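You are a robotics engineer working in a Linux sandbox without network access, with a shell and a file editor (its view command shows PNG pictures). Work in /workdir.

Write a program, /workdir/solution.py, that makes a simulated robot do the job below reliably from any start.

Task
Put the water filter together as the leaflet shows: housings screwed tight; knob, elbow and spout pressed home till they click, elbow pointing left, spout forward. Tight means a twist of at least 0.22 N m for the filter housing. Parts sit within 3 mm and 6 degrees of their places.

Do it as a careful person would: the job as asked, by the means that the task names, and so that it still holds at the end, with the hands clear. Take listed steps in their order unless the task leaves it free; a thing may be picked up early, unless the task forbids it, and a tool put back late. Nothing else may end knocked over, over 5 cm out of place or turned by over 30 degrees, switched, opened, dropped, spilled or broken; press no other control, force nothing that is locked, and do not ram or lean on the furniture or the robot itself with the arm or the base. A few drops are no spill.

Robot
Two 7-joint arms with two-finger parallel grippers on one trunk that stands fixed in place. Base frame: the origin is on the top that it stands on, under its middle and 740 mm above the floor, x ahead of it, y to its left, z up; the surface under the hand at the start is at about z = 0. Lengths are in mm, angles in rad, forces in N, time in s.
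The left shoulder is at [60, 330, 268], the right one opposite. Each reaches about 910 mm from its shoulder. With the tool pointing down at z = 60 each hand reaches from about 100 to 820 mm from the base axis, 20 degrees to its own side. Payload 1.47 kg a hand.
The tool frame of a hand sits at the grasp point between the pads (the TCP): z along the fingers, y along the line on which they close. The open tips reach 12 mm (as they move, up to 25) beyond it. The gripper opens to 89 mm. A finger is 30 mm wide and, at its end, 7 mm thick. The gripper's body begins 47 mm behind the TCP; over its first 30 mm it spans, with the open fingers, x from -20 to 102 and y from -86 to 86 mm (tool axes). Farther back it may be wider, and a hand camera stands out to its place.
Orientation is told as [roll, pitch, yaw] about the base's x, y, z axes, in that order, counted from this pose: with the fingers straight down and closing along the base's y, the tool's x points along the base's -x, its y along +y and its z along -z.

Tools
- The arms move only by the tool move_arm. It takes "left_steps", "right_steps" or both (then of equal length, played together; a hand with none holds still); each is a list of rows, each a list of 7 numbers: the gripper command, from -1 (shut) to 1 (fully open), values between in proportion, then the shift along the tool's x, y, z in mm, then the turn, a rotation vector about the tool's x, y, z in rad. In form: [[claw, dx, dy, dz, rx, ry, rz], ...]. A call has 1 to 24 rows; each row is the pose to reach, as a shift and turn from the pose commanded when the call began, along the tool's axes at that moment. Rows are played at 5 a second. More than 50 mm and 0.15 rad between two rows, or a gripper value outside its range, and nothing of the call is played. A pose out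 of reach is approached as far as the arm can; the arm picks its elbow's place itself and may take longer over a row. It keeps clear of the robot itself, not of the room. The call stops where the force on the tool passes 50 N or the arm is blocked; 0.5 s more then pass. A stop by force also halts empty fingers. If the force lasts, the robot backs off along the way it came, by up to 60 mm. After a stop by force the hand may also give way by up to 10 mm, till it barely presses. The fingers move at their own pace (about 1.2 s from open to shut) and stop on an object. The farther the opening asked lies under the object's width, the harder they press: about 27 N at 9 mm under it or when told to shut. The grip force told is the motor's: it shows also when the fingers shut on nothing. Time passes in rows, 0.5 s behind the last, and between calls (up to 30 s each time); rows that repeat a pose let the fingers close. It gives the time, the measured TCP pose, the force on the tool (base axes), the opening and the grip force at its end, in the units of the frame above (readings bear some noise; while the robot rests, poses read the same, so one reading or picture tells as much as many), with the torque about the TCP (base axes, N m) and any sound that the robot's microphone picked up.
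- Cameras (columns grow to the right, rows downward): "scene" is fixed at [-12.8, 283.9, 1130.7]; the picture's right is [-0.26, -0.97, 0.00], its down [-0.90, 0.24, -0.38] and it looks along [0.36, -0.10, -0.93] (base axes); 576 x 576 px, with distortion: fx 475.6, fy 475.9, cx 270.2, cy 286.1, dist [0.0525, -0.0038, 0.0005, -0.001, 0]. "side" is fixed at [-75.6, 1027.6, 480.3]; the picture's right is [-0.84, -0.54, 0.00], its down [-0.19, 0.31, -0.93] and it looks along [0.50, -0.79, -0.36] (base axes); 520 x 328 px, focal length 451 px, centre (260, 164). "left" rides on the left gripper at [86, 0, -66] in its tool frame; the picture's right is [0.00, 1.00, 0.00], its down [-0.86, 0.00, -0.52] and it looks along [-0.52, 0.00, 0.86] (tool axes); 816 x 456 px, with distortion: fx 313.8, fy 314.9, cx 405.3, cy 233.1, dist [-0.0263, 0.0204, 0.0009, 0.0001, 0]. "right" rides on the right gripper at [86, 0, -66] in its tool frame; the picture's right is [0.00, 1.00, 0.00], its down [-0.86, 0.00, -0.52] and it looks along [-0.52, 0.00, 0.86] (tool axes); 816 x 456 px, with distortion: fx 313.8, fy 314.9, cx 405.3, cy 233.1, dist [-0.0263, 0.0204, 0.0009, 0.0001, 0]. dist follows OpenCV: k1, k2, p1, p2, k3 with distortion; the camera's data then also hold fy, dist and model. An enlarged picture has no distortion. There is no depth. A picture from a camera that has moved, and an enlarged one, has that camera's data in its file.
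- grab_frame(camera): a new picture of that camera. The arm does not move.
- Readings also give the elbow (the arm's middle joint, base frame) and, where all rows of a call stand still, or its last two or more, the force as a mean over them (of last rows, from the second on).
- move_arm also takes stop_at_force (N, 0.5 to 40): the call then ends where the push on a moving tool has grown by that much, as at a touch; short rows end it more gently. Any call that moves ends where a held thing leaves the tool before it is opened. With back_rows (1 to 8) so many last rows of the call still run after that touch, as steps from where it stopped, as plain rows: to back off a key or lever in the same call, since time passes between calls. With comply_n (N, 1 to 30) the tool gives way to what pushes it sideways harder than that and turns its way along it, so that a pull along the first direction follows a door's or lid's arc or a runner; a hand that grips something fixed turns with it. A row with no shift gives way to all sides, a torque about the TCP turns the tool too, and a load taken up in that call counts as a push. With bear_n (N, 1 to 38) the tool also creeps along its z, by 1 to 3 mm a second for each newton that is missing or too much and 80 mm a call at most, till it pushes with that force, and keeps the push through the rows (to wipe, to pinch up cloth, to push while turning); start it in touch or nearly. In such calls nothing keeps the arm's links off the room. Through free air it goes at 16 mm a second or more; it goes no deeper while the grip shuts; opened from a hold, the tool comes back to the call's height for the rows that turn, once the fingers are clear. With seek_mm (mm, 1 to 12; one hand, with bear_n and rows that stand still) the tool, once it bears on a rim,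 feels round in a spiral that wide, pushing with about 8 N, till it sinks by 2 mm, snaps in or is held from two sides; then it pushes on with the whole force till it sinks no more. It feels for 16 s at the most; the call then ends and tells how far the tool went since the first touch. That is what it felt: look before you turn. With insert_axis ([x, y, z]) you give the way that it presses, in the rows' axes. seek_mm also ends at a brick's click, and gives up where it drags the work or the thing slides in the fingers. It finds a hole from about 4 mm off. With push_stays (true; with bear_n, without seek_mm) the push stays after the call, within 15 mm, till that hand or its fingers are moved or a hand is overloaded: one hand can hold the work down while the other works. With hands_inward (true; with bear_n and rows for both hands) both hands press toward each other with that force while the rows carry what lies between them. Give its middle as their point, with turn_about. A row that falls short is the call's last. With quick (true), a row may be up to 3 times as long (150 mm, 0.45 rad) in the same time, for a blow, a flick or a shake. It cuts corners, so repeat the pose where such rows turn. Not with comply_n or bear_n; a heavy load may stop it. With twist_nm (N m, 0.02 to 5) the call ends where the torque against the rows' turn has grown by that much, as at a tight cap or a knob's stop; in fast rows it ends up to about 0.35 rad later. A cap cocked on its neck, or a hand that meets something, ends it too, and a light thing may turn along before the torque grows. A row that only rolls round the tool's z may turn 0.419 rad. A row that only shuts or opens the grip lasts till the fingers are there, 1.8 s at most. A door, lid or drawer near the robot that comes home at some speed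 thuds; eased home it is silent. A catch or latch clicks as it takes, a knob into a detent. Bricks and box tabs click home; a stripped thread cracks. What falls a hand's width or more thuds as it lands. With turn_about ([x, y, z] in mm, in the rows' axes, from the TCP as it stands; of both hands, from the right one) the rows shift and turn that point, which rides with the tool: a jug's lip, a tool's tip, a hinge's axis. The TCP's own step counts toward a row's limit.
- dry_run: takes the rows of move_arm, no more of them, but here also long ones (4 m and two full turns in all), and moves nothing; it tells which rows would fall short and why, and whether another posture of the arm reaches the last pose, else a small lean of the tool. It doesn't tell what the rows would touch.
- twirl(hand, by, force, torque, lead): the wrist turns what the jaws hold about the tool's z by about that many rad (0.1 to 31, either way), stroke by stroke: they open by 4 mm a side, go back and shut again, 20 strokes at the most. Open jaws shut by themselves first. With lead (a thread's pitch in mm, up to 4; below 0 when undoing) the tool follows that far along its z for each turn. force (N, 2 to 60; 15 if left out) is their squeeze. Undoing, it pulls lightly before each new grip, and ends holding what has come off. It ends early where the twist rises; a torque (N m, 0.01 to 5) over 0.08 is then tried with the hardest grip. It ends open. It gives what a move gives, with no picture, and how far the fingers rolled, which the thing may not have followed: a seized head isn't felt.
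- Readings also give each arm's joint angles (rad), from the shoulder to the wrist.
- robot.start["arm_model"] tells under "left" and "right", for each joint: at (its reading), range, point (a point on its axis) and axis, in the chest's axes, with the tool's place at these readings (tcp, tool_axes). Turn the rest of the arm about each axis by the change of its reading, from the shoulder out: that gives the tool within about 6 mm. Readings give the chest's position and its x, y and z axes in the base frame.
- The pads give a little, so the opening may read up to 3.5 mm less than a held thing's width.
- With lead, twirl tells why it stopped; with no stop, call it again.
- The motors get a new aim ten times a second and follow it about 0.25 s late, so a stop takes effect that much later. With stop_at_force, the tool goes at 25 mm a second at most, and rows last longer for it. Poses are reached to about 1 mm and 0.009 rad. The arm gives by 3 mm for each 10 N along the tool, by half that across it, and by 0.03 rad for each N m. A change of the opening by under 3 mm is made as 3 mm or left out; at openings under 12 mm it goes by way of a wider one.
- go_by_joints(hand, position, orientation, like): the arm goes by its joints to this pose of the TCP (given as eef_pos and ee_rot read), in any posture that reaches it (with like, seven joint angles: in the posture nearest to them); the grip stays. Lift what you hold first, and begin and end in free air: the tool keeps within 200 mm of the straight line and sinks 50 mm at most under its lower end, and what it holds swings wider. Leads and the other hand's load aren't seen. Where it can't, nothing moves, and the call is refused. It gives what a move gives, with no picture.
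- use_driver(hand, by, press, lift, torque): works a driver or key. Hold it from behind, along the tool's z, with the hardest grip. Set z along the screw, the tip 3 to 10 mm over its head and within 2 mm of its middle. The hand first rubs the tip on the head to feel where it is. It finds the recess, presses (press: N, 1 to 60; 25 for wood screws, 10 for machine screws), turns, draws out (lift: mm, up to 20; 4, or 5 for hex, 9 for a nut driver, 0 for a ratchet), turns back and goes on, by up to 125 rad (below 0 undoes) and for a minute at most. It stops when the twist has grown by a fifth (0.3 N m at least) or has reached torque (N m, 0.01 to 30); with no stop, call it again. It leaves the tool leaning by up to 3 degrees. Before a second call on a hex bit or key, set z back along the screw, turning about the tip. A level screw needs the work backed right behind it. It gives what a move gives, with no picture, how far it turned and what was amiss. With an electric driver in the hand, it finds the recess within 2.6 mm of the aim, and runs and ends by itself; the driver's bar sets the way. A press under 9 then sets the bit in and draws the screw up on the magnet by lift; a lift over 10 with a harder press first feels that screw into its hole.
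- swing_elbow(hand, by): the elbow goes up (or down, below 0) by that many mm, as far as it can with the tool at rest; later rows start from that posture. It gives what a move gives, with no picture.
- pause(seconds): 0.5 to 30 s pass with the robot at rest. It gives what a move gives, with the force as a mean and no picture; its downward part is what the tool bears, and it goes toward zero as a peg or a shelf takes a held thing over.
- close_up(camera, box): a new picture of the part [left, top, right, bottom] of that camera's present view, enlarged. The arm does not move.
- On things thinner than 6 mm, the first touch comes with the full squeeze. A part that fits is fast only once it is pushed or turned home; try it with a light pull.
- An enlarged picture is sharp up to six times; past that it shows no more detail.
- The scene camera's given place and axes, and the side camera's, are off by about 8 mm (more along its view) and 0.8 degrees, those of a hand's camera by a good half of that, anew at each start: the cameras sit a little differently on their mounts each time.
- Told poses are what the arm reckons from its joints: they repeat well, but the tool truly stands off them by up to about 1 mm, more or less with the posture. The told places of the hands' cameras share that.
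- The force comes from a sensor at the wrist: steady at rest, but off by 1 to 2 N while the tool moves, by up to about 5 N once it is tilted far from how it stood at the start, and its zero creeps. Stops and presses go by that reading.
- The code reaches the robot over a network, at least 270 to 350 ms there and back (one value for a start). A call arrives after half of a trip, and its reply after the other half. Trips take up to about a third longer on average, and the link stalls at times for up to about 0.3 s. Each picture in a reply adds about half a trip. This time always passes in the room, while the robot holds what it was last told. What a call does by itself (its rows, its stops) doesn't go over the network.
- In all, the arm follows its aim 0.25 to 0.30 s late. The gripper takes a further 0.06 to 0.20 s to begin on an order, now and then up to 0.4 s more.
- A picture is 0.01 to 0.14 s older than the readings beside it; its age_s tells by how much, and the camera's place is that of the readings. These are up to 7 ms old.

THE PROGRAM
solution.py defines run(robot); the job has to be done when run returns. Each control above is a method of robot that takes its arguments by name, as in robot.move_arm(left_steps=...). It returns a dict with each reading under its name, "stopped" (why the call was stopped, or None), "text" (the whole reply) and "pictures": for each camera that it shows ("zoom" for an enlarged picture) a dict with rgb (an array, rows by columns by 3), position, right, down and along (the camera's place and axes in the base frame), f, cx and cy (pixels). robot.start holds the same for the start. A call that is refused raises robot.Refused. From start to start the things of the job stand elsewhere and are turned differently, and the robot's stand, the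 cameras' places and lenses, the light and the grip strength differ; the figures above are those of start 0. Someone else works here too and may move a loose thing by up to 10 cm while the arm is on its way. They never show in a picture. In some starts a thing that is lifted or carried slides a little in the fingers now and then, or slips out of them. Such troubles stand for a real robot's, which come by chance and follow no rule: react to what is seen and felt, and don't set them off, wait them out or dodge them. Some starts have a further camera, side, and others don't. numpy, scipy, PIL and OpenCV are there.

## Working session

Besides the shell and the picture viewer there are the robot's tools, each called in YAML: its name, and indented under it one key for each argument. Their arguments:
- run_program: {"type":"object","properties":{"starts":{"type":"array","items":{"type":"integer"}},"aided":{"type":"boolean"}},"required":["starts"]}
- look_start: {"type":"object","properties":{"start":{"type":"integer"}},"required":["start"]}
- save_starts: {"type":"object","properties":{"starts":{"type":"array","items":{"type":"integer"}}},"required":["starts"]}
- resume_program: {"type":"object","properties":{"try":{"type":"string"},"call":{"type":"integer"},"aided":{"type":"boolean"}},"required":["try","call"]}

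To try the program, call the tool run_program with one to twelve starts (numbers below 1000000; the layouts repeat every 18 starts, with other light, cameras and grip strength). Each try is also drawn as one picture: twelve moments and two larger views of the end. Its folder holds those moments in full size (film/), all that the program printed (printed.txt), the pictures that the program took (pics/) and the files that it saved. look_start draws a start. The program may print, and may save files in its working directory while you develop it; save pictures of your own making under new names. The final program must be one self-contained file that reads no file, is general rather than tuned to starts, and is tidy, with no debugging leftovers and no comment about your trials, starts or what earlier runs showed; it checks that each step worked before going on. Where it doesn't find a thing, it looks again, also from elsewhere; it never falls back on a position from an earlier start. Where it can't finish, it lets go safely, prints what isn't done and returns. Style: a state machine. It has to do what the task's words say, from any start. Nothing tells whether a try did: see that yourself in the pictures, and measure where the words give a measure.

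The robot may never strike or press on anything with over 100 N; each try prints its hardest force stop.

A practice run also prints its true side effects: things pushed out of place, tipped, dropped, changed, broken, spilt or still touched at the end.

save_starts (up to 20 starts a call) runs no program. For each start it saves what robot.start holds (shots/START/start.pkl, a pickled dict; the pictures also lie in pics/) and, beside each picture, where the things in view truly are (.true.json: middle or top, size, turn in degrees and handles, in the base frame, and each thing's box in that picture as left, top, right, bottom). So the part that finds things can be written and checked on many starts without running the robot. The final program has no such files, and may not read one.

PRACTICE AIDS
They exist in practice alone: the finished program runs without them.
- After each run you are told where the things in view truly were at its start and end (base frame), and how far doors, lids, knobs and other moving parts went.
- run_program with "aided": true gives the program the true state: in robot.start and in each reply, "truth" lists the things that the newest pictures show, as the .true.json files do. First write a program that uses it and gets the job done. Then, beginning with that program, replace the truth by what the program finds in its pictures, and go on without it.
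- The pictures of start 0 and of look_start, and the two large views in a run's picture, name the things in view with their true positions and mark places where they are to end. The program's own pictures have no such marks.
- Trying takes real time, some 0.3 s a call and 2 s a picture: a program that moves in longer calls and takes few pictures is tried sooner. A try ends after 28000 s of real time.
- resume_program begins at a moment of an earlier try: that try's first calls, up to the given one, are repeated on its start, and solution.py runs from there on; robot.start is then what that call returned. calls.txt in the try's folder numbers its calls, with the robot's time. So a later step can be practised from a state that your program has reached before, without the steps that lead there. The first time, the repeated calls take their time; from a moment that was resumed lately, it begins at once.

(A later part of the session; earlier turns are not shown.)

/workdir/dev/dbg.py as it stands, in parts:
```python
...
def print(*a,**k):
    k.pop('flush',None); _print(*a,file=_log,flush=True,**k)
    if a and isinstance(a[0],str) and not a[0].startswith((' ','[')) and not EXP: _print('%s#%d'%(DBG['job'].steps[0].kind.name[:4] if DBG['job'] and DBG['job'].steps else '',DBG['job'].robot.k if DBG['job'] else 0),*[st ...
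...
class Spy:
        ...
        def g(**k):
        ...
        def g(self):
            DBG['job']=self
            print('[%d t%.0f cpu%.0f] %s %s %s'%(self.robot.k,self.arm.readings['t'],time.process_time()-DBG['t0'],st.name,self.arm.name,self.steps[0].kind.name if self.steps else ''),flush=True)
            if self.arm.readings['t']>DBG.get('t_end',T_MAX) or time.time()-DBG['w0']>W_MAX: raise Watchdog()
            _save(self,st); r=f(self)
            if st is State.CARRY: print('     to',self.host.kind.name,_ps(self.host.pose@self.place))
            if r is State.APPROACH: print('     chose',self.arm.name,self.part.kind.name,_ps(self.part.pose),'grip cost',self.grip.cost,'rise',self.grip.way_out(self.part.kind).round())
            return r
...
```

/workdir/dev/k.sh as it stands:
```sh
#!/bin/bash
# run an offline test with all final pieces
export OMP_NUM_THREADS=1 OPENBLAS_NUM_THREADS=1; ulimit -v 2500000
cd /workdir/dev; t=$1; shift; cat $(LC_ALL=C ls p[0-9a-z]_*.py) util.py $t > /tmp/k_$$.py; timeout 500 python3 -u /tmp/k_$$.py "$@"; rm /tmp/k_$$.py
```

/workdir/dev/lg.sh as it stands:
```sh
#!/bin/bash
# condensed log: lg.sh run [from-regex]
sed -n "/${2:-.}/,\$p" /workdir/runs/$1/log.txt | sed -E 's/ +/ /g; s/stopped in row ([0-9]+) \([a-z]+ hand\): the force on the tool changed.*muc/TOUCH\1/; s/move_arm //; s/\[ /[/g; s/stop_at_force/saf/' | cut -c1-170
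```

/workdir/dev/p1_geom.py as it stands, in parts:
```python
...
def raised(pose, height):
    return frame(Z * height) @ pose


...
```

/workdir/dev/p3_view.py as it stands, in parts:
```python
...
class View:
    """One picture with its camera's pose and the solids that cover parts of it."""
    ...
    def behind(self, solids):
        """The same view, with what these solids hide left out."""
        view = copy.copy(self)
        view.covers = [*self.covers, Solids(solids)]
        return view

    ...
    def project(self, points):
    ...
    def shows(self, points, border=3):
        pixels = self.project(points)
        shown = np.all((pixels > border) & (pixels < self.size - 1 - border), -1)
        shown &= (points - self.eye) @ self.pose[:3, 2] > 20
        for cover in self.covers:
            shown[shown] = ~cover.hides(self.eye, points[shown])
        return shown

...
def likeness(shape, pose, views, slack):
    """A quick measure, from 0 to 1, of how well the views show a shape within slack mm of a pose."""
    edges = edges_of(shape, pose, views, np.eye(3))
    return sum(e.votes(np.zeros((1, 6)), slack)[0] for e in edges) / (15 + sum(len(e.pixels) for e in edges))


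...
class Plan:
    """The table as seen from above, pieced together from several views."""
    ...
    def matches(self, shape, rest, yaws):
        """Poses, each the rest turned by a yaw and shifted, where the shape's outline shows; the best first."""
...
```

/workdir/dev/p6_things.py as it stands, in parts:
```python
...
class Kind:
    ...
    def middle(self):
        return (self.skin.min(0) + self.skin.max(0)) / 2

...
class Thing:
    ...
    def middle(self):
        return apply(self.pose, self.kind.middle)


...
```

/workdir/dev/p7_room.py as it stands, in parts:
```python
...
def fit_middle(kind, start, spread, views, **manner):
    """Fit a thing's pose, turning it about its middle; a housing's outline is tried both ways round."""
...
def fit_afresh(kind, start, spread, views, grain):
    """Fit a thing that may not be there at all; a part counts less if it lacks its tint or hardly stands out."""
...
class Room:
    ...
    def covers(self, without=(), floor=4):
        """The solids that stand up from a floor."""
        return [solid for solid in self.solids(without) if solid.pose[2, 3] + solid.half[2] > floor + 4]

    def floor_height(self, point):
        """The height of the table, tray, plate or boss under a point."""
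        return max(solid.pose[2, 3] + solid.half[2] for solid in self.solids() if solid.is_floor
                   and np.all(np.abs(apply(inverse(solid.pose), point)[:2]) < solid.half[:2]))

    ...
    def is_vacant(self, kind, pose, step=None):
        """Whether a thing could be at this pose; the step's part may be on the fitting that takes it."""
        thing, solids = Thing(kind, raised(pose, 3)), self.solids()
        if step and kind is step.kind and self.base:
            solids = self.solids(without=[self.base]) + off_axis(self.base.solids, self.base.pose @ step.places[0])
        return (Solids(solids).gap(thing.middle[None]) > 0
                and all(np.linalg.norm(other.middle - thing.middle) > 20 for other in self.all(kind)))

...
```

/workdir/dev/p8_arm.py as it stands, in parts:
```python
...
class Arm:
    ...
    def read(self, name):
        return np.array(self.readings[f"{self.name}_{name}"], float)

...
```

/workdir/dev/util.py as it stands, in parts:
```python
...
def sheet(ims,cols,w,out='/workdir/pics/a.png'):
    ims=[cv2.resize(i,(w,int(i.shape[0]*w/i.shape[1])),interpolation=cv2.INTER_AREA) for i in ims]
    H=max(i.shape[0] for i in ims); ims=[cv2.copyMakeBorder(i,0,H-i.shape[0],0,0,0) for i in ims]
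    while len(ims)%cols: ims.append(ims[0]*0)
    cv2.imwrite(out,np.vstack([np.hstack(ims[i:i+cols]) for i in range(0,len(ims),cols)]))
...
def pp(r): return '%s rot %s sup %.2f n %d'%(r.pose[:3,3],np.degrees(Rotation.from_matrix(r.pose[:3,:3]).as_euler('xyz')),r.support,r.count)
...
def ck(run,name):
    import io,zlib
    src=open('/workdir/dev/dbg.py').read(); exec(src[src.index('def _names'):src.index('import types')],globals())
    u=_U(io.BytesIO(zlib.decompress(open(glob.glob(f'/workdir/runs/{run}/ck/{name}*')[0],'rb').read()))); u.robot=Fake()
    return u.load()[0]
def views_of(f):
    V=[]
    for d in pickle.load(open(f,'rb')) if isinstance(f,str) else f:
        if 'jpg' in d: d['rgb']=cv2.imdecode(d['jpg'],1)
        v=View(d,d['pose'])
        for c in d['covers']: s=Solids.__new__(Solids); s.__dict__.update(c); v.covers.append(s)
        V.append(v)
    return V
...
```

```bash
cd /workdir/dev; for s in 405 411 413; do echo "=== $s"; ./lg.sh 036_start$s | awk '/^\[[0-9]+ .* spout$/{f=1} f' | grep -v "^ true\|MAKE_ROOM\|RECOVER\|found base" | cut -c1-150 | head -48; done
```

```text
=== 405
[930 t1758 cpu205] INSPECT left spout
[930 t1758 cpu205] CHOOSE left spout
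 chose right spout [426. -313.2 19.4] [-0. 2. -87.2] grip cost 0.0 rise 66.0
[933 t1766 cpu206] APPROACH right spout
 fit 129 find_again m0.73 n105 moved [0.6 0.4 -0.1] [0.4 -0.1 -0.9] -> [428.1 -343.3 86.1] [0.1 2.3 -88.1]
 fit 130 find_again m0.78 n111 moved [0.2 -0.5 0.2] [0.5 -0.1 0.7] -> [428.3 -343.8 86.2] [0.2 2.8 -87.4]
[941 t1778 cpu207] GRIP right spout
 #943 {'saf': 6} at [427.2 -318.4 137.8] op 23.6 F[0.1 -0.2 0. ] T[0.03, 0.0, -0.02] 
 #944 {} at [427. -318.3 137.6] op 10.0 F[-0.5 -0.2 0.5] T[0.05, 0.07, -0.01] 
 #945 {} at [427.6 -318.2 157.4] op 0.0 F[-0.1 -0.1 -0.1] T[0.02, -0.03, -0.03] stopped in row 3 (right hand): the held thing left the tool; the comma
grip: stopped in row 3 (right hand): the held thing left the tool; the commanded pose is now the measured one
[948 t1792 cpu207] SURVEY right spout
 survey 8 3 views
 found spout [444.7 -277.2 12.4] [-88.7 0.3 -153. ] False T [451. -351. 10.] y16.0 t87 d[-0.7 0.6 3.8]
[958 t1808 cpu211] INSPECT right spout
 closely 131 spout True [444.7 -277.2 12.4] [-88.7 0.3 -153. ] -> [444.5 -277.4 12.6] [-90.5 2.9 -151.1] true [451. -351. 10.] y16.0 t87 d[1.6 0.6 0.5
[967 t1831 cpu213] CHOOSE right spout
[967 t1831 cpu215] NUDGE right spout
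 #970 {'saf': 5} at [460.7 -305. 59.8] op 0.0 F[-0.1 0.1 0.3] T[-0.01, -0.01, -0.02] 
 #971 {'saf': 3} at [461. -305.3 50.1] op 0.0 F[-0.2 -0.3 0.5] T[-0.04, 0.02, -0.02] TOUCH9 
 #973 {'saf': 10} at [531.1 -305.1 48.5] op 0.0 F[0. 0.2 0.2] T[-0.03, 0.02, -0.02] 
[974 t1859 cpu217] INSPECT right spout
 closely 132 spout False [514.8 -277.4 12.6] [-90.5 2.9 -151.1] -> [514.8 -277.4 12.6] [-90.5 2.9 -151.1] true [454. -356. 10.] y16.0 t87 d[68.9 5.6 0
inspect: the spout is not where it was
[986 t1883 cpu220] SURVEY right spout
 survey 9 12 views
 found spout [448.4 -283.4 10.2] [-90.7 1.2 -151.4] False T [454. -356. 10.] y16.0 t87 d[2.1 -0.5 -1.2]
[1028 t1949 cpu231] INSPECT right spout
 closely 133 spout False [448.4 -283.4 10.2] [-90.7 1.2 -151.4] -> [448.4 -283.4 10.2] [-90.7 1.2 -151.4] true [454. -356. 10.] y16.0 t87 d[2.1 -0.5 -
inspect: the spout is not where it was
[1039 t1980 cpu234] SURVEY right spout
 survey 10 12 views
 found spout [448.6 -283.1 13.1] [-90.1 0.9 -151.4] False T [454. -356. 10.] y16.0 t87 d[2.3 -0.2 2.5]
[1079 t2040 cpu244] INSPECT right spout
 closely 134 spout True [448.6 -283.1 13.1] [-90.1 0.9 -151.4] -> [446.7 -282.9 12.5] [-87.1 12.9 -151.3] true [454. -356. 10.] y16.0 t87 d[0.5 0.2 -0
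[1089 t2066 cpu247] CHOOSE right spout
[1089 t2066 cpu249] NUDGE right spout
 #1092 {'saf': 5} at [489.6 -364.7 58.3] op 0.0 F[-0.2 -0.1 0.2] T[0.0, -0.05, -0.02] 
 #1093 {'saf': 3} at [489.9 -364.8 46.5] op 0.0 F[-0.7 -0.2 0.9] T[-0.03, -0.07, -0.01] stopped in row 11 (right hand): the force on the tool changed 
 #1095 {'saf': 10} at [559.2 -365.1 45.2] op 0.0 F[-0.3 0. 0.1] T[-0.01, -0.06, -0.01] 
[1096 t2098 cpu251] INSPECT right spout
 closely 135 spout False [516.6 -283. 12.5] [-87.1 12.9 -151.3] -> [516.6 -283. 12.5] [-87.1 12.9 -151.3] true [463. -354. 12.] y29.0 t91 d[61.4 -2. -
inspect: the spout is not where it was
SKIP spout
[1106 t2118 cpu255] GIVE_UP right spout
Not done: spout
[1106 t2118 cpu255] PARK right spout
 rss 347
=== 411
[1259 t2343 cpu379] INSPECT right spout
[1259 t2343 cpu379] CHOOSE right spout
 chose right spout [452.6 -600.4 18.6] [0.4 2.1 -92.3] grip cost 0.0 rise 66.0
[1259 t2343 cpu380] APPROACH right spout
 fit 124 find_again m0.73 n104 moved [-1.3 0.1 -0.6] [0.3 0.3 0.1] -> [449.7 -631. 84.7] [0.1 2.4 -92.3]
 fit 125 find_again m0.73 n104 moved [0.2 -0.1 0.1] [0.3 -0. 0.3] -> [449.9 -631.1 84.8] [0.1 2.7 -92. ]
[1266 t2383 cpu380] GRIP right spout
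 #1268 {'saf': 6} at [450. -605.2 135.9] op 23.7 F[-0.1 -0.1 0.5] T[0.0, -0.02, 0.0] 
 #1269 {} at [450.2 -605.3 136.2] op 9.9 F[0.1 -0.3 0.3] T[0.02, -0.02, 0.0] 
[1271 t2392 cpu380] CARRY right spout
 DROPPING spout at [382.1 -360.9 116.8] f 1.00
carry: the spout is not in the fingers
[1277 t2406 cpu381] SURVEY right spout
 survey 18 3 views
 found spout [405.6 -383.8 38.3] [91.3 -0.1 178.8] False T [383. -315. 24.] y174.0 t93 d[-4.2 -0.4 12.8]
[1287 t2426 cpu388] INSPECT right spout
 closely 126 spout True [405.6 -383.8 38.3] [91.3 -0.1 178.8] -> [405.3 -385.2 39.2] [91.7 1.9 178.8] true [383. -315. 24.] y174.0 t93 d[-4.4 -1.8 12.
[1299 t2457 cpu391] CHOOSE right spout
[1299 t2457 cpu391] NUDGE right spout
nudge: there is no room to take the spout
[1300 t2461 cpu392] SURVEY right spout
 survey 19 12 views
 survey 20 22 views
 found spout [561.3 -350.6 40.8] [-89.9 0.3 97.5] False T [383. -315. 24.] y174.0 t93 d[107.4 -16.5 16.7]
[1374 t2590 cpu456] INSPECT right spout
 closely 127 spout False [561.3 -350.6 40.8] [-89.9 0.3 97.5] -> [561.3 -350.6 40.8] [-89.9 0.3 97.5] true [383. -315. 24.] y174.0 t93 d[107.4 -16.5 1
inspect: the spout is not where it was
WATCHDOG
 rss 306
=== 413
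[1054 t1967 cpu193] INSPECT left spout
[1054 t1967 cpu193] CHOOSE left spout
 chose right spout [440.7 -324. 19.1] [-0. 1.4 -87.8] grip cost 0.0 rise 66.0
[1057 t1976 cpu194] APPROACH right spout
 fit 145 find_again m0.72 n104 moved [-0.4 0.4 -0. ] [0.3 0.1 -1.2] -> [441.6 -353.4 86.2] [-0.1 1.7 -89. ]
 fit 146 find_again m0.75 n105 moved [0.2 0.3 -0. ] [1.1 -0. 0.4] -> [441.8 -353.2 86.2] [-0.1 2.8 -88.6]
[1065 t1988 cpu194] GRIP right spout
 #1067 {'saf': 6} at [441.8 -327.5 137.6] op 23.9 F[-0.6 0.4 0.4] T[-0.1, -0.09, 0.01] 
 #1068 {} at [441.8 -327.2 137.6] op 9.9 F[-0.9 0.4 0.4] T[-0.1, -0.07, 0.01] 
[1070 t1998 cpu194] CARRY right spout
 DROPPING spout at [404.1 -189.9 97.2] f 0.53
carry: the spout is not in the fingers
[1076 t2011 cpu195] SURVEY right spout
 survey 8 3 views
 survey 9 15 views
 found spout [627. 21.9 54.3] [-100.4 3.7 104.6] False T [389. -130. 46.] y-166.0 t44 d[166.5 161.6 -5.7]
[1128 t2106 cpu237] INSPECT right spout
 closely 147 spout False [627. 21.9 54.3] [-100.4 3.7 104.6] -> [627. 21.9 54.3] [-100.4 3.7 104.6] true [389. -130. 46.] y-166.0 t44 d[166.5 161.6 -5
inspect: the spout is not where it was
[1140 t2157 cpu240] SURVEY left spout
 survey 10 12 views
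 found spout [346.5 444.7 11.7] [88.4 -0.2 95. ] False T [389. -130. 46.] y-166.0 t44 d[22.6 608.7 -32.2]
[1182 t2221 cpu250] INSPECT left spout
 closely 148 spout True [346.5 444.7 11.7] [88.4 -0.2 95. ] -> [451. 453.2 12.1] [-89.1 2. 96.3] true [389. -130. 46.] y-166.0 t44 d[-8.5 603.9 -33.9]
[1191 t2242 cpu253] CHOOSE left spout
 chose left spout [451. 453.2 12.1] [-89.1 2. 96.3] grip cost 16.5 rise 38.0
[1191 t2242 cpu255] APPROACH left spout
 fit 149 find_again m0.44 n60 moved [1.1 1.4 -0.1] [0. -0.1 1.6] -> [381.6 475.3 12. ] [-89.2 2. 98. ]
 fit 150 find_again m0.58 n70 moved [0.3 0.2 -0.1] [0. -0. 0.] -> [381.9 475.5 12. ] [-89.2 2. 98. ]
[1198 t2260 cpu255] GRIP left spout
 #1200 {'saf': 6} at [393.6 448.4 33.4] op 23.7 F[-1.3 -0.3 0.5] T[0.06, -0.09, 0.08] 
 #1201 {} at [393.7 449.1 34. ] op 6.5 F[0.2 1.4 0.5] T[0.24, -0.09, 0.05] 
[1203 t2268 cpu255] CARRY left spout
 REFUSED go_by_joints [395. -228. 220.] it found no way there; nothing moved
 #1206 go_by_joints {} at [426.5 418.3 215.9] op 0.0 F[0.8 -0.9 3.7] T[0.12, 0.23, 0.13] stopped (left hand): the held thing left the tool; the comman
carry: stopped (left hand): the held thing left the tool; the commanded pose is now the measured one
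[1209 t2281 cpu257] SURVEY left spout
 survey 11 3 views
 survey 12 15 views
 survey 13 25 views
 found spout [378.6 430.3 12.6] [-90. 0.2 89.5] False T [389. -130. 46.] y-166.0 t44 d[-78. 589.1 -33.5]
[1293 t2455 cpu353] INSPECT left spout
 closely 151 spout False [378.6 430.3 12.6] [-90. 0.2 89.5] -> [378.6 430.3 12.6] [-90. 0.2 89.5] true [389. -130. 46.] y-166.0 t44 d[-78. 589.1 -33.5
inspect: the spout is not where it was
[1303 t2502 cpu356] SURVEY left spout
 survey 14 12 views
 found spout [636.1 -46.5 38.2] [-90.6 -17.1 95.5] False T [389. -130. 46.] y-166.0 t44 d[177. 104.1 -0.2]
[1343 t2562 cpu384] INSPECT left spout
```

```bash
cd /workdir/dev; ./lg.sh 036_start411 'DROPPING elbow' | sed '/SKIP/q' | grep -v "^ true\|MAKE_ROOM\|RECOVER\|found base" | cut -c1-150 | head -40; echo ==== 407; ./lg.sh 036_start407 'DROPPING carbon' | sed '/SKIP/q' | grep -v "^ true\|MAKE_ROOM\|RECOVER\|found base" | cut -c1-150 | head -30
```

```text
 DROPPING elbow at [481.8 -461.2 91.7] f 0.42
carry: the elbow is not in the fingers
[962 t1722 cpu178] SURVEY right elbow
 survey 10 3 views
 found spout [450.7 -600.8 19.1] [-0.1 1.6 -92. ] True T [450. -630. 88.] y-2.0 t2 d[-0.2 -0.9 -1.8]
 found elbow [501.6 -516.3 19.7] [-106.5 4.3 89. ] False T [482. -506. 25.] y-90.0 t169 d[12. -1.6 -8.2]
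[972 t1741 cpu188] INSPECT right elbow
 closely 122 elbow True [501.6 -516.3 19.7] [-106.5 4.3 89. ] -> [502. -515.8 20.9] [-104.5 10.5 89.2] true [482. -506. 25.] y-90.0 t169 d[12.4 -1.4 -
[981 t1769 cpu191] CHOOSE right elbow
[981 t1769 cpu194] NUDGE right elbow
 #984 {'saf': 5} at [498.5 -512. 65.5] op 0.0 F[0.3 -0.4 -0.1] T[0.07, 0.04, 0.0] 
 #985 {'saf': 3} at [498.4 -511.7 46.6] op 0.0 F[0.1 -0.4 0.1] T[0.07, 0.02, 0.0] 
nudge: the elbow is not where it was
[986 t1797 cpu198] SURVEY right elbow
 survey 11 12 views
 found spout [452.8 -600.4 18.8] [0.4 2.1 -92. ] True T [450. -630. 88.] y-2.0 t2 d[1.2 -1. -2.4]
 found elbow [80.9 -811.5 14.7] [-102.4 1.3 1.9] False T [483. -506. 25.] y-89.0 t169 d[-393.6 -297.4 -12.2]
[1027 t1859 cpu219] INSPECT right elbow
 closely 123 elbow False [80.9 -811.5 14.7] [-102.4 1.3 1.9] -> [80.9 -811.5 14.7] [-102.4 1.3 1.9] true [483. -506. 25.] y-89.0 t169 d[-393.6 -297.4 
inspect: the elbow is not where it was
[1037 t1899 cpu222] SURVEY right elbow
 survey 12 12 views
 found spout [452.2 -600.8 18.9] [0.3 2. -92. ] True T [450. -630. 88.] y-2.0 t2 d[0.7 -1.4 -2.3]
 survey 13 22 views
 found spout [452.4 -600.7 18.6] [0.3 2.1 -92.1] True T [450. -630. 88.] y-2.0 t2 d[0.9 -1.3 -2.6]
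[1111 t2026 cpu275] INSPECT right elbow
[1111 t2026 cpu275] CHOOSE right elbow
[1111 t2026 cpu275] NUDGE right elbow
nudge: no elbow is to be seen
[1111 t2026 cpu275] SURVEY right elbow
 survey 14 12 views
 found spout [452.4 -600.9 18.5] [0.3 1.9 -92.3] True T [450. -630. 88.] y-2.0 t2 d[0.9 -1.3 -2.7]
 survey 15 22 views
 found spout [452.3 -600.8 18.7] [0.4 2. -92. ] True T [450. -630. 88.] y-2.0 t2 d[0.8 -1.4 -2.6]
[1185 t2185 cpu328] INSPECT right elbow
[1185 t2185 cpu328] CHOOSE right elbow
[1185 t2185 cpu329] NUDGE right elbow
nudge: no elbow is to be seen
[1185 t2185 cpu329] SURVEY right elbow
 survey 16 12 views
==== 407
 DROPPING carbon cartridge at [324.2 -140. 94.9] f 0.62
carry: the carbon cartridge is not in the fingers
[824 t1629 cpu398] SURVEY right carbon cartridge
 survey 17 3 views
 found housing [236. -511.8 4.2] [-0.5 -0.1 -0.1] True T [237. -508. 57.] y8.0 t0 d[-1.1 -3.4 -0.3]
 found housing [336.4 -497. 4. ] [-0.7 -0.5 -0. ] True T [336. -494. 57.] y8.0 t0 d[-0.1 -2.4 -0.5]
 found mineral cartridge [254.8 -8.3 3.6] [0.6 -0.1 -0.1] True T [256. -10. 47.] y1.0 t0 d[-1.3 1.2 -0.4]
 survey 18 15 views
 found housing [336.3 -496.6 3.9] [-1.2 -0.2 -0.1] True T [336. -494. 57.] y8.0 t0 d[0.1 -1.5 -0.6]
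 found housing [146.6 -627.3 30.8] [0.2 87.5 61.3] False T [170. -582. 32.] y-28.0 t90 d[1.9 0.6 1.1]
 found housing [236.7 -509.9 4.1] [-0.5 -0.4 -0.1] True T [237. -508. 57.] y8.0 t0 d[-0.7 -1.4 -0.4]
 found mineral cartridge [255.7 -8.2 3.6] [0.5 -0.3 -0.2] True T [256. -10. 47.] y1.0 t0 d[-0.6 1.5 -0.4]
 found spout [350.1 -592. 18.3] [-0. 1. -82.5] True T [354. -619. 88.] y8.0 t2 d[-0.1 -2.2 -2.4]
 found elbow [250.1 -602.5 18.4] [0.1 -0.1 -80.7] False T [252. -611. 28.] y98.0 t0 d[-0.5 -0.1 -1.6]
 survey 19 25 views
 found housing [237.4 -509. 4.3] [-0.3 0.1 -0.1] True T [237. -508. 57.] y8.0 t0 d[0.4 -0.8 -0.2]
 found housing [336.5 -496.5 3.9] [-1.2 -0.1 -0.1] True T [336. -494. 57.] y8.0 t0 d[0.4 -1.4 -0.6]
 found housing [146.8 -627.3 30.9] [0.2 87.7 61.3] False T [170. -582. 32.] y-28.0 t90 d[2.1 0.7 1. ]
 found mineral cartridge [256.1 -8.6 3.5] [0.7 0. -0.1] True T [256. -10. 47.] y1.0 t0 d[0.2 0.9 -0.5]
 found spout [350.8 -589.1 18.2] [0.3 1.8 -82.3] True T [354. -619. 88.] y8.0 t2 d[0.5 -0.2 -2.9]
 found elbow [250.6 -602.8 18.3] [0.2 -0.7 -79.5] True T [252. -611. 28.] y98.0 t0 d[0.1 -0.3 -1.6]
[908 t1789 cpu449] INSPECT right carbon cartridge
[908 t1789 cpu449] CHOOSE right carbon cartridge
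[908 t1789 cpu449] NUDGE right carbon cartridge
nudge: no carbon cartridge is to be seen
[908 t1789 cpu449] SURVEY right carbon cartridge
 survey 20 12 views
 found housing [146.1 -627.6 30.8] [0.2 87.5 61.2] False T [170. -582. 32.] y-28.0 t90 d[1.5 0.3 1.1]
 found housing [336.7 -495.4 4.1] [-0.4 -0.3 -0.1] True T [336. -494. 57.] y8.0 t0 d[0.5 -1. -0.4]
 found housing [236.3 -509.2 4.2] [-0.3 -0.4 -0.1] True T [237. -508. 57.] y8.0 t0 d[-1.1 -1. -0.3]
```

```bash
cd /workdir/dev; cat > t60.py <<'E'
ims=[]
for spec in sys.argv[1:]:
    s,n,p=spec.split(':'); p=np.array(eval(p),float)
    V=views_of(f'/workdir/runs/036_start{s}/survey{n}.pkl')
    V=[v for v in V if View.shows(View(dict(rgb=v.rgb,f=v.focal[0],cx=v.centre[0],cy=v.centre[1]),v.pose),p[None],30)[0]]
    V.sort(key=lambda v:np.linalg.norm(v.eye-p))
    for v in (V+V+V)[:3]:
        c=v.project(p[None])[0]; r=v.focal[0]*110/np.linalg.norm(v.eye-p)
        M=np.array([[200/r,0,200-c[0]*200/r],[0,200/r,150-c[1]*200/r]])
        im=cv2.warpAffine(v.rgb[:,:,::-1].copy(),M,(400,300),flags=cv2.INTER_CUBIC); cv2.putText(im,spec[:6],(3,15),0,.5,(0,255,255)); ims.append(im)
sheet(ims,6,320)
E
./k.sh t60.py 405:8:451,-351,10 411:18:383,-315,24 413:8:389,-130,46 411:10:482,-506,25 407:17:381,-107,19 404:11:529,-332,12
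grep -n "survey\|DROPPING\|SKIP" ../runs/036_start400/log.txt | head -60 | tr '\n' ';'; echo; grep -n "survey\|DROPPING\|SKIP" ../runs/036_start407/log.txt | head -30| tr '\n' ';'; echo;  grep -n "survey\|DROPPING\|SKIP" ../runs/036_start408/log.txt | head -30| tr '\n' ';'
```

```text
5:     survey 1 12 views;45:     DROPPING knob at [ 249.4 -328.1   70.6] f 0.26;49:     survey 2 3 views;65:     survey 3 12 views;87:     survey 4 12 views;109:     survey 5 12 views;130:SKIP knob;147:     survey 6 3 views;154:     survey 7 15 views;166:     survey 8 25 views;239:     survey 9 12 views;249:     survey 10 22 views;266:     survey 11 12 views;276:     survey 12 22 views;293:     survey 13 12 views;303:     survey 14 22 views;320:     survey 15 12 views;330:     survey 16 22 views;347:     survey 17 12 views;357:     survey 18 22 views;373:SKIP seal;414:     DROPPING carbon cartridge at [325.4 132.7  78.1] f 0.32;418:     survey 19 3 views;493:     DROPPING housing at [ 453.7 -237.6   94. ] f 0.27;498:     survey 20 3 views;586:     DROPPING housing at [ 420.1 -239.   125.5] f 0.22;590:     survey 21 3 views;672:     survey 22 12 views;
5:     survey 1 12 views;69:     DROPPING seal at [311.  -33.6  90.5] f 0.46;73:     survey 2 3 views;121:     DROPPING seal at [ 319.1 -102.7   96.1] f 0.58;125:     survey 3 3 views;131:     survey 4 15 views;142:     survey 5 25 views;188:     survey 6 12 views;198:     survey 7 22 views;215:     survey 8 12 views;225:     survey 9 22 views;242:     survey 10 12 views;252:     survey 11 22 views;269:     survey 12 12 views;279:     survey 13 22 views;296:     survey 14 12 views;306:     survey 15 22 views;322:SKIP seal;335:     DROPPING sediment cartridge at [ 363.1 -164.5  104.7] f 0.78;339:     survey 16 3 views;389:     DROPPING carbon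 cartridge at [ 324.2 -140.    94.9] f 0.62;393:     survey 17 3 views;398:     survey 18 15 views;406:     survey 19 25 views;421:     survey 20 12 views;429:     survey 21 22 views;444:     survey 22 12 views;452:     survey 23 22 views;467:     survey 24 12 views;475:     survey 25 22 views;
5:     survey 1 12 views;39:     DROPPING knob at [ 334.3 -125.6   78.2] f 0.50;43:     survey 2 3 views;95:     DROPPING seal at [382.5  79.8 104.3] f 0.75;99:     survey 3 3 views;149:     DROPPING seal at [426.7  81.  108. ] f 0.82;153:     survey 4 3 views;161:     survey 5 15 views;172:     survey 6 25 views;217:     survey 7 12 views;227:     survey 8 22 views;244:     survey 9 12 views;254:     survey 10 22 views;271:     survey 11 12 views;281:     survey 12 22 views;298:     survey 13 12 views;308:     survey 14 22 views;325:     survey 15 12 views;335:     survey 16 22 views;351:SKIP seal;364:     DROPPING sediment cartridge at [411.3 101.4  95.9] f 0.62;368:     survey 17 3 views;417:     DROPPING carbon cartridge at [234.9 229.9  66.6] f 0.12;421:     survey 18 3 views;495:     survey 19 3 views;516:     DROPPING housing at [ 379.1 -120.2  127.8] f 0.54;521:     survey 20 3 views;598:     survey 21 3 views;
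```

View /workdir/pics/a.png

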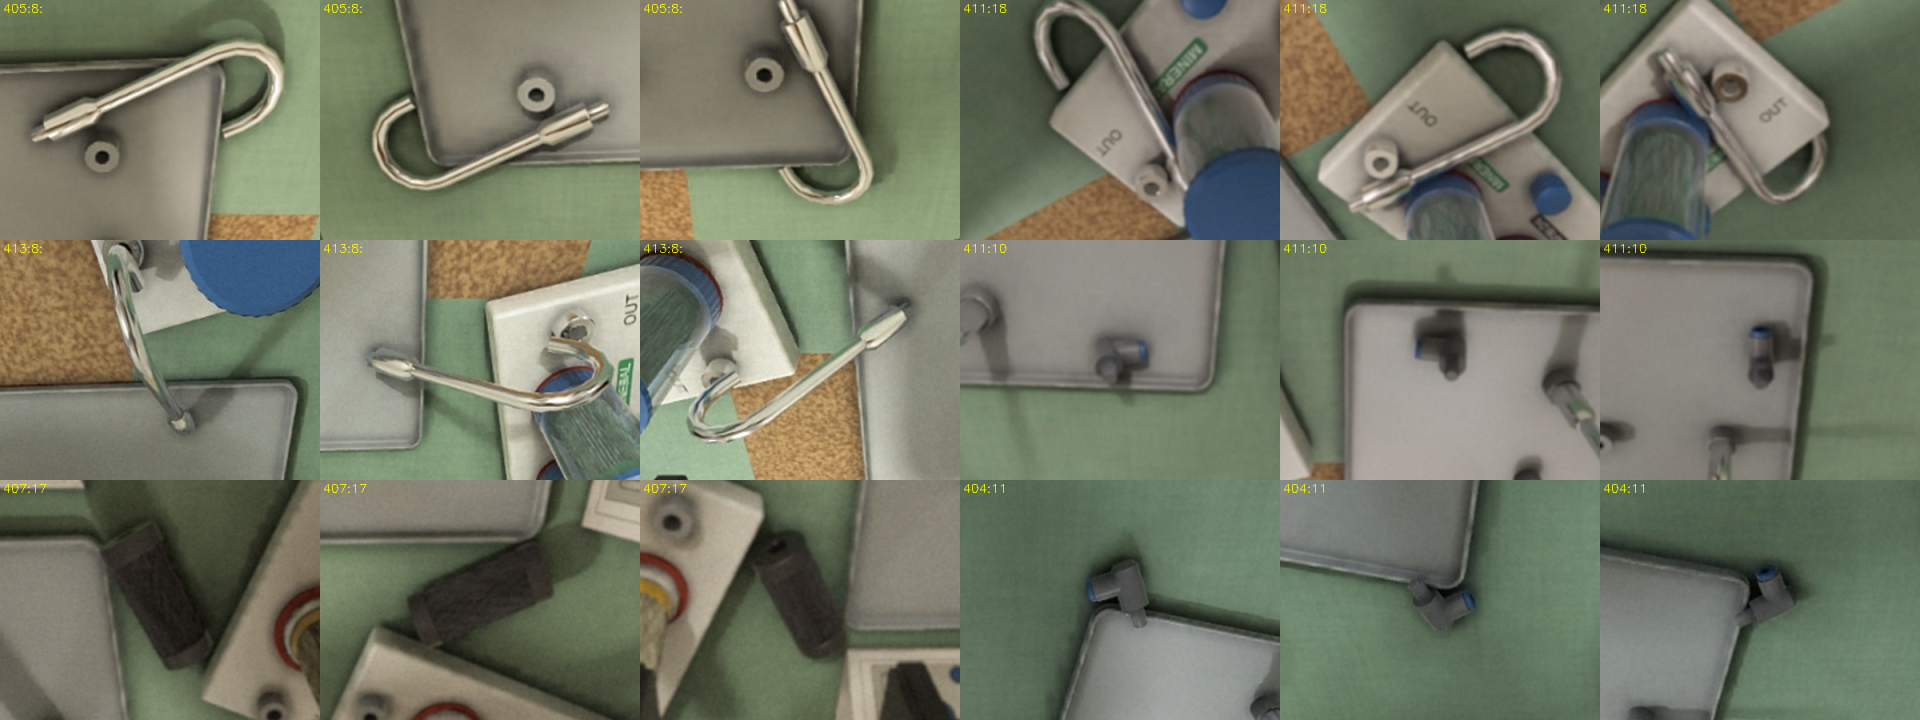

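```bash
cd /workdir/runs; python3 - <<'E'
import glob,re
for f in sorted(glob.glob('0[23]*_start*/log.txt')):
    L=open(f).read().split('\n'); st=None
    for i,l in enumerate(L):
        if l.startswith('['): st=l
        if re.match(r'^\w+: .*(left the tool|not in the fingers)',l) and not any('DROPPING' in x for x in L[max(0,i-4):i]):
            print(f.split('/')[0],st,'|',L[i-1].strip()[:75],'|',l[-45:] if 'fingers' in l else '')
E
cd ../dev; ./lg.sh 036_start400 | sed -n 14,48p | cut -c1-140
```

```text
022_start8 [237 t392 cpu3] GRIP left carbon cartridge | #242 move_arm {} at [250.1 260.8 150.9] op 20.0 F[ 0.3 -0.3 -0.4] T[0.03, 0 | 
023_start0 [1079 t2038 cpu277] GRIP left knob | #1081 move_arm {'stop_at_force': 6} at [  91.6 -178.6   30.5] op 38.8 F[-0. | grip: the knob is not in the fingers
023_start0 [1820 t3379 cpu368] SURVEY right spout | #1842 go_by_joints {} at [ 211.1 -659.8  393.7] op 0.0 F[ 2.3 -0.2  1. ] T[ | 
024_start19 [188 t332 cpu56] GRIP right seal | #190 move_arm {'stop_at_force': 6} at [164.7 113.7 128. ] op 19.8 F[0.  0.1 | grip: the seal is not in the fingers
024_start25 [171 t307 cpu51] GRIP left seal | #176 move_arm {} at [455.  400.8  95.4] op 0.0 F[-0.2  0.5  0.4] T[-0.09, - | 
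024_start32 [229 t396 cpu75] CARRY left seal | #230 go_by_joints {} at [391.4 289.9 137.4] op 0.0 F[ 0.1 -0.5  0.5] T[0.04 | 
024_start32 [571 t957 cpu114] SURVEY left housing | #575 go_by_joints {} at [296.9 536.7 340.9] op 14.7 F[-1.2 -0.4  0.7] T[0.0 | 
024_start33 [130 t251 cpu46] CARRY right seal | #131 go_by_joints {} at [435.6  62.5 167. ] op 0.0 F[0.3 0.1 0. ] T[-0.02,  | 
027_start178 [220 t446 cpu68] CARRY left sediment cartridge | #221 go_by_joints {} at [523.5  -5.7 160.1] op 0.0 F[ 0.6  1.8 -0.7] T[-0.2 | 
029_start184 [399 t714 cpu89] CARRY right housing | #400 go_by_joints {} at [501.3 -37.2 272.3] op 27.2 F[-2.8  3.8  1.2] T[-0. | 
029_start185 [441 t802 cpu78] CARRY right housing | #442 go_by_joints {} at [ 479.7 -325.1  247.8] op 25.2 F[1.7 6.5 0.6] T[-0. | 
034_start367 [180 t346 cpu57] CARRY left seal | #181 go_by_joints {} at [392.8 428.8 163.9] op 0.0 F[ 0.1 -0.1 -0.9] T[-0.0 | 
034_start371 [132 t245 cpu68] CARRY right seal | #134 go_by_joints {} at [370.4 -87.9 155.7] op 0.0 F[ 3.  -4.4 -0.3] T[0.33 | 
035_start364 [337 t609 cpu70] GRIP right seal | #339 move_arm {'stop_at_force': 6} at [341.  303.   38.9] op 21.1 F[-0.2 -0 | grip: the seal is not in the fingers
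035_start364 [391 t704 cpu75] GRIP right seal | #393 move_arm {'stop_at_force': 6} at [334.7 299.5  39.5] op 22.1 F[-0.3 -0 | grip: the seal is not in the fingers
036_start400 [323 t644 cpu122] CARRY left seal | #325 go_by_joints {} at [449.2 259.9 162.2] op 0.0 F[-0.3 -3.2 -1.3] T[0.32 | 
036_start405 [941 t1778 cpu207] GRIP right spout | #945 move_arm {} at [ 427.6 -318.2  157.4] op 0.0 F[-0.1 -0.1 -0.1] T[0.02, | 
036_start408 [1116 t2144 cpu398] GRIP right housing | #1121 move_arm {} at [ 414.7 -197.1  107.4] op 26.8 F[-1.1 -1.8  0.1] T[0.2 | 
036_start411 [275 t499 cpu91] GRIP right seal | #278 move_arm {} at [480.2   6.8  40.8] op 0.0 F[-1.6  0.5  3.8] T[0.04, 0. | grip: the seal is not in the fingers
036_start413 [1203 t2268 cpu255] CARRY left spout | #1206 go_by_joints {} at [426.5 418.3 215.9] op 0.0 F[ 0.8 -0.9  3.7] T[0.1 | 
 found housing [269.8 -409.1 31.1] [-1.4 89.7 135.5] False T [232. -373. 32.] y-133.0 t90 d[-0.5 -0.2 -0.7]
 found housing [440.2 -324.6 3.6] [0.3 -0. -0. ] True T [440. -325. 57.] y0.0 t0 d[0.2 0.1 -0.9]
 found housing [340.4 -325.1 3.6] [0.2 -0.4 -0. ] True T [340. -325. 57.] y0.0 t0 d[0. -0.3 -0.9]
 found sediment cartridge [455.4 242. 3.6] [0.5 0.7 -0. ] True T [455. 241. 47.] y10.0 t0 d[1. 0.6 -0.4]
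 found mineral cartridge [358.1 222.9 3.9] [0. -0.1 0. ] True T [357. 223. 47.] y10.0 t0 d[1. -0.1 -0.1]
 found knob [212.4 -432.5 3.8] [0.1 0.1 -0. ] False T [213. -432. 13.] y-166.0 t0 d[-0.6 -0.5 -0.2]
 found carbon cartridge [269.7 229.3 3.7] [0.3 0.5 0. ] True T [269. 229. 47.] y-8.0 t0 d[1.1 0.1 -0.3]
 found spout [440.9 -421.8 18.5] [0.3 1.3 -90.7] True T [440. -451. 88.] y0.0 t2 d[0.2 -0.6 -2.4]
 found holder [339.9 -423.7 19.8] [0. -0. -90.1] True 
 found holder [439.9 -425.9 19.8] [0. -0. -90.1] True 
 found elbow [341.1 -420.2 17.8] [-0.1 0.1 -92.8] True T [340. -428. 28.] y90.0 t0 d[0.7 -0.9 -2.2]
[74 t114 cpu40] MAKE_ROOM left knob
[74 t114 cpu43] INSPECT left knob
 closely 3 knob True [212.4 -432.5 3.8] [0.1 0.1 -0. ] -> [212.8 -431.8 3.7] [0.3 -0.5 -0. ] true [213. -432. 13.] y-166.0 t0 d[-0.3 0.2 -0.
[83 t160 cpu46] NUDGE right knob
 #86 {'saf': 5} at [217.7 -437.1 57.4] op 0.0 F[-0.4 0. 0. ] T[0.0, -0.06, -0.02] 
 #87 {'saf': 3} at [217.8 -437.4 44.8] op 0.0 F[-0.3 -0.3 0.5] T[0.02, -0.06, -0.03] stopped in row 11 (right hand): the force on the tool c
 #89 {'saf': 10} at [219.1 -439.1 44.8] op 0.0 F[-0.9 -0.1 3.2] T[0.02, -0.04, -0.04] TOUCH4 
[90 t180 cpu47] INSPECT right knob
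 closely 4 knob True [213.9 -433.6 3.7] [0.3 -0.5 -0. ] -> [212.6 -432. 4.7] [0.3 -0.2 -0. ] true [213. -432. 13.] y-166.0 t0 d[-0.4 -0. 0.7
[102 t207 cpu50] CHOOSE right knob
 chose right knob [212.6 -432. 4.7] [-0.2 -0.3 90. ] grip cost 11.8 rise 25.0
[102 t207 cpu52] APPROACH right knob
 fit 5 find_again m0.83 n77 moved [0.1 -0.2 -0.3] [-0. 0.1 0. ] -> [212.7 -432.3 13.4] [-0.1 -0.2 90. ]
 true [213. -432. 13.] y-166.0 t0 d[-0.3 -0.3 0.4]
 fit 6 find_again m0.66 n61 moved [-0.4 1.2 -0.1] [-0.3 -0. -0. ] -> [212.2 -431. 13.3] [-0.1 0. 90. ]
 true [213. -432. 13.] y-166.0 t0 d[-0.8 1. 0.3]
[111 t224 cpu52] GRIP right knob
 #113 {'saf': 6} at [211.9 -447.6 34.2] op 39.3 F[-0.5 -0.1 0. ] T[0.01, -0.05, -0.05] 
 #114 {} at [211.9 -448. 34.3] op 24.8 F[-0.6 -0.2 0. ] T[0.02, -0.06, -0.06] 
[116 t232 cpu52] CARRY right knob
 DROPPING knob at [249.4 -328.1 70.6] f 0.26
carry: the knob is not in the fingers
[121 t240 cpu52] RECOVER right knob
[124 t245 cpu52] SURVEY right knob
```

```bash
cd /workdir/dev; cat > t61.py <<'E'
s,call,n,kind,p=sys.argv[1:6]; p=np.array(eval(p),float); kind=eval(kind)
J=ck(f'036_start{s}',call+'_'); R=J.room
V=[]
for k in n.split(','): V+=views_of(f'/workdir/runs/036_start{s}/survey{k}.pkl')
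print([(t.kind.name,t.middle.round()) for t in R.things])
V=[v.behind(R.covers()) for v in V]
plan=Plan(V,R.table[0]-10,R.table[1]+10)
for rest in kind.rests:
  for level in (3,):
    yaws = [0] if kind.is_round and abs(rest[2, 2]) > 0.9 else kind.yaws
    for i,pose in enumerate(itertools.islice(plan.matches(kind.shape, raised(rest, level), yaws),60)):
        m=Thing(kind,pose).middle
        if np.linalg.norm((m-p)[:2])<30:
            pose=raised(pose,R.floor_height(pose[:3,3])-level)
            f=fit_afresh(kind,pose,(8,8,6,.04,.04,.15),V,.9); g=fit_middle(kind,pose,(8,8,6,.04,.04,.15),V,grain=.9)
            print(i,m,'vac',R.is_vacant(kind,pose,J.step),R.is_vacant(kind,f.pose,J.step),'like %.2f'%likeness(kind.shape,pose,V,3.),pp(f),'raw %.2f'%g.merit,'merit %.2f'%f.merit)
E
./k.sh t61.py 407 908 17 "CARTRIDGES['carbon']" 381,-107,19; ./lg.sh 036_start407 'DROPPING sediment' | head -40 | cut -c1-130
```

```text
[('wall', array([886.,   0., 700.])), ('leaflet', array([535., 148., 121.])), ('tray', array([ 246., -563.,    6.])), ('tray', array([257.,  47.,   6.])), ('holder', array([ 252., -605.,   12.])), ('holder', array([ 351., -592.,   12.])), ('base', array([ 438., -256.,   66.])), ('housing', array([ 237., -509.,   57.])), ('housing', array([ 336., -495.,   56.])), ('housing', array([ 172., -581.,   33.])), ('mineral cartridge', array([256.,  -9.,  47.])), ('spout', array([ 354., -619.,   85.])), ('elbow', array([ 252., -611.,   26.]))]
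20 [ 386. -123.   46.] vac True True like 0.26 [ 383.56 -117.9    -0.37] rot [-0.03 -0.2  -0.  ] sup 0.09 n 24 raw 0.06 merit 0.06
9 [ 365. -105.   22.] vac True True like 0.43 [ 328.83 -132.4    17.95] rot [-0.65 89.95 27.81] sup 0.33 n 68 raw 0.27 merit 0.27
11 [ 392. -108.   22.] vac True True like 0.31 [ 350.42 -119.95   15.9 ] rot [-178.3    89.92 -153.33] sup 0.34 n 78 raw 0.28 merit 0.28
 DROPPING sediment cartridge at [363.1 -164.5 104.7] f 0.78
carry: the sediment cartridge is not in the fingers
[726 t1447 cpu380] RECOVER right sediment cartridge
[729 t1452 cpu380] SURVEY right sediment cartridge
 survey 16 3 views
 found base [437.2 -256.9 -0.9] [-0. 0. -23.6] True T [438. -257. 31.] y-24.0 t0 d[-0.8 0.1 -0.9]
 found housing [335.9 -496.4 4.3] [-0. -0.4 0. ] True T [336. -494. 57.] y8.0 t0 d[-0.4 -2.4 -0.2]
 found housing [237.8 -509.4 4.2] [-0.4 -0.3 -0.1] True T [237. -508. 57.] y8.0 t0 d[0.6 -1.1 -0.3]
 found sediment cartridge [387.8 -69.9 20.9] [-178.9 89.8 63.6] False T [369. -108. 25.] y164.0 t81 d[-1.1 -0. -4.3]
 found mineral cartridge [254.3 -8.5 3.6] [0.5 0.1 -0.1] True T [256. -10. 47.] y1.0 t0 d[-1.6 1.2 -0.4]
 found carbon cartridge [128.9 31.4 4.1] [0.5 -1. -0.2] False T [129. 32. 47.] y-106.0 t0 d[-0.9 -0.9 0.1]
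[738 t1467 cpu388] MAKE_ROOM right sediment cartridge
[738 t1467 cpu388] INSPECT right sediment cartridge
 closely 36 sediment cartridge True [387.8 -69.9 20.9] [-178.9 89.8 63.6] -> [387.3 -69.4 31.7] [-179.7 80.8 63.5] true [369. -108
[747 t1490 cpu390] CHOOSE right sediment cartridge
 chose right sediment cartridge [387.3 -69.4 31.7] [180. 80.8 63.2] grip cost 12.0 rise 44.0
[747 t1490 cpu391] APPROACH right sediment cartridge
 fit 37 find_again m0.33 n49 moved [-0.7 -0.8 -1.1] [0.2 -0.1 -0.4] -> [367.5 -108. 23.8] [-180. 80.6 62.8]
 true [369. -108. 25.] y164.0 t81 d[-1.5 -0. -0.9]
 fit 38 find_again m0.44 n61 moved [1.2 0.8 1.3] [0.1 -0.1 0.7] -> [368.7 -107.2 25.4] [179.8 80.5 63.3]
 true [369. -108. 25.] y164.0 t81 d[-0.3 0.8 0.4]
[754 t1502 cpu391] GRIP right sediment cartridge
 #756 {'saf': 6} at [356.7 -132.1 37.4] op 51.4 F[-0.1 -0.4 -0.5] T[0.05, 0.0, 0.02] 
 #757 {} at [356.7 -132.3 37.6] op 37.1 F[0. -0.4 -0.2] T[0.03, 0.01, 0.01] 
[759 t1511 cpu391] CARRY right sediment cartridge
 to base [365. -210. 45.1] [-0. 0. -53.6]
[762 t1520 cpu392] ALIGN right sediment cartridge
 fit 39 find_again m0.59 n203 moved [-0.3 -1.7 -0.8] [-0.2 0.2 -0.2] -> [436.9 -258.5 -0.8] [-0.3 0.1 -23.8]
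 fit 40 fit_held m0.52 n69 moved [0.4 -0.5 0.3] [-1.3 -0.2 0. ] -> [365.1 -210.1 178.6] [-0.7 -1.2 -53.7]
 #767 {'saf': 6} at [355.3 -196.8 141.9] op 37.1 F[0.2 -0.3 -1.2] T[-0.11, 0.0, 0.03] 
 fit 41 find_again m0.59 n205 moved [0.1 0.4 -1. ] [-0.2 0.4 -0.2] -> [437. -258.1 -1. ] [-0.4 0.3 -24. ]
 fit 42 fit_held m0.50 n67 moved [0. -0. -0.1] [-0.2 -0.1 -0. ] -> [365.6 -210.9 135.3] [-0.2 -0.2 -53.8]
 #772 {'saf': 6} at [355.2 -197.1 134.1] op 37.1 F[0.2 -0.4 -1.1] T[-0.09, 0.0, 0.02] 
[772 t1532 cpu393] SLIDE right sediment cartridge
 #773 {'saf': 5} at [355.6 -196.6 128.2] op 37.1 F[0.1 -0.7 -0.9] T[-0.1, 0.01, 0.03] 
 #774 {'saf': 5} at [355.6 -196.9 116.5] op 37.1 F[0.1 -0.7 -1.1] T[-0.07, 0.0, 0.07] 
 #775 {'saf': 4} at [355.8 -196.5 114.6] op 37.1 F[-0.2 -0.4 0. ] T[-0.1, -0.04, 0.07] TOUCH4 
[775 t1538 cpu393] RELEASE right sediment cartridge
[778 t1542 cpu393] VERIFY right sediment cartridge
 fit 43 find_again m0.55 n128 moved [-0.4 0.1 -0.8] [-0.1 0.2 0.2] -> [436.6 -258. -0.8] [-0.2 0.2 -23.8]
```

```bash
cd /workdir/dev; ./k.sh t60.py 400:8:456,263,7 407:5:584,-104,29 408:6:719,369,6 400:2:249,-329,10 400:22:703,-211,28 408:19:379,-120,28; ./lg.sh 036_start400 'DROPPING housing at .420' | grep -v "^ true\|MAKE_ROOM\|RECOVER\|found base" | cut -c1-150 | tail -75 | grep -v "fit \|#" 
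```

```text
(no output)
```

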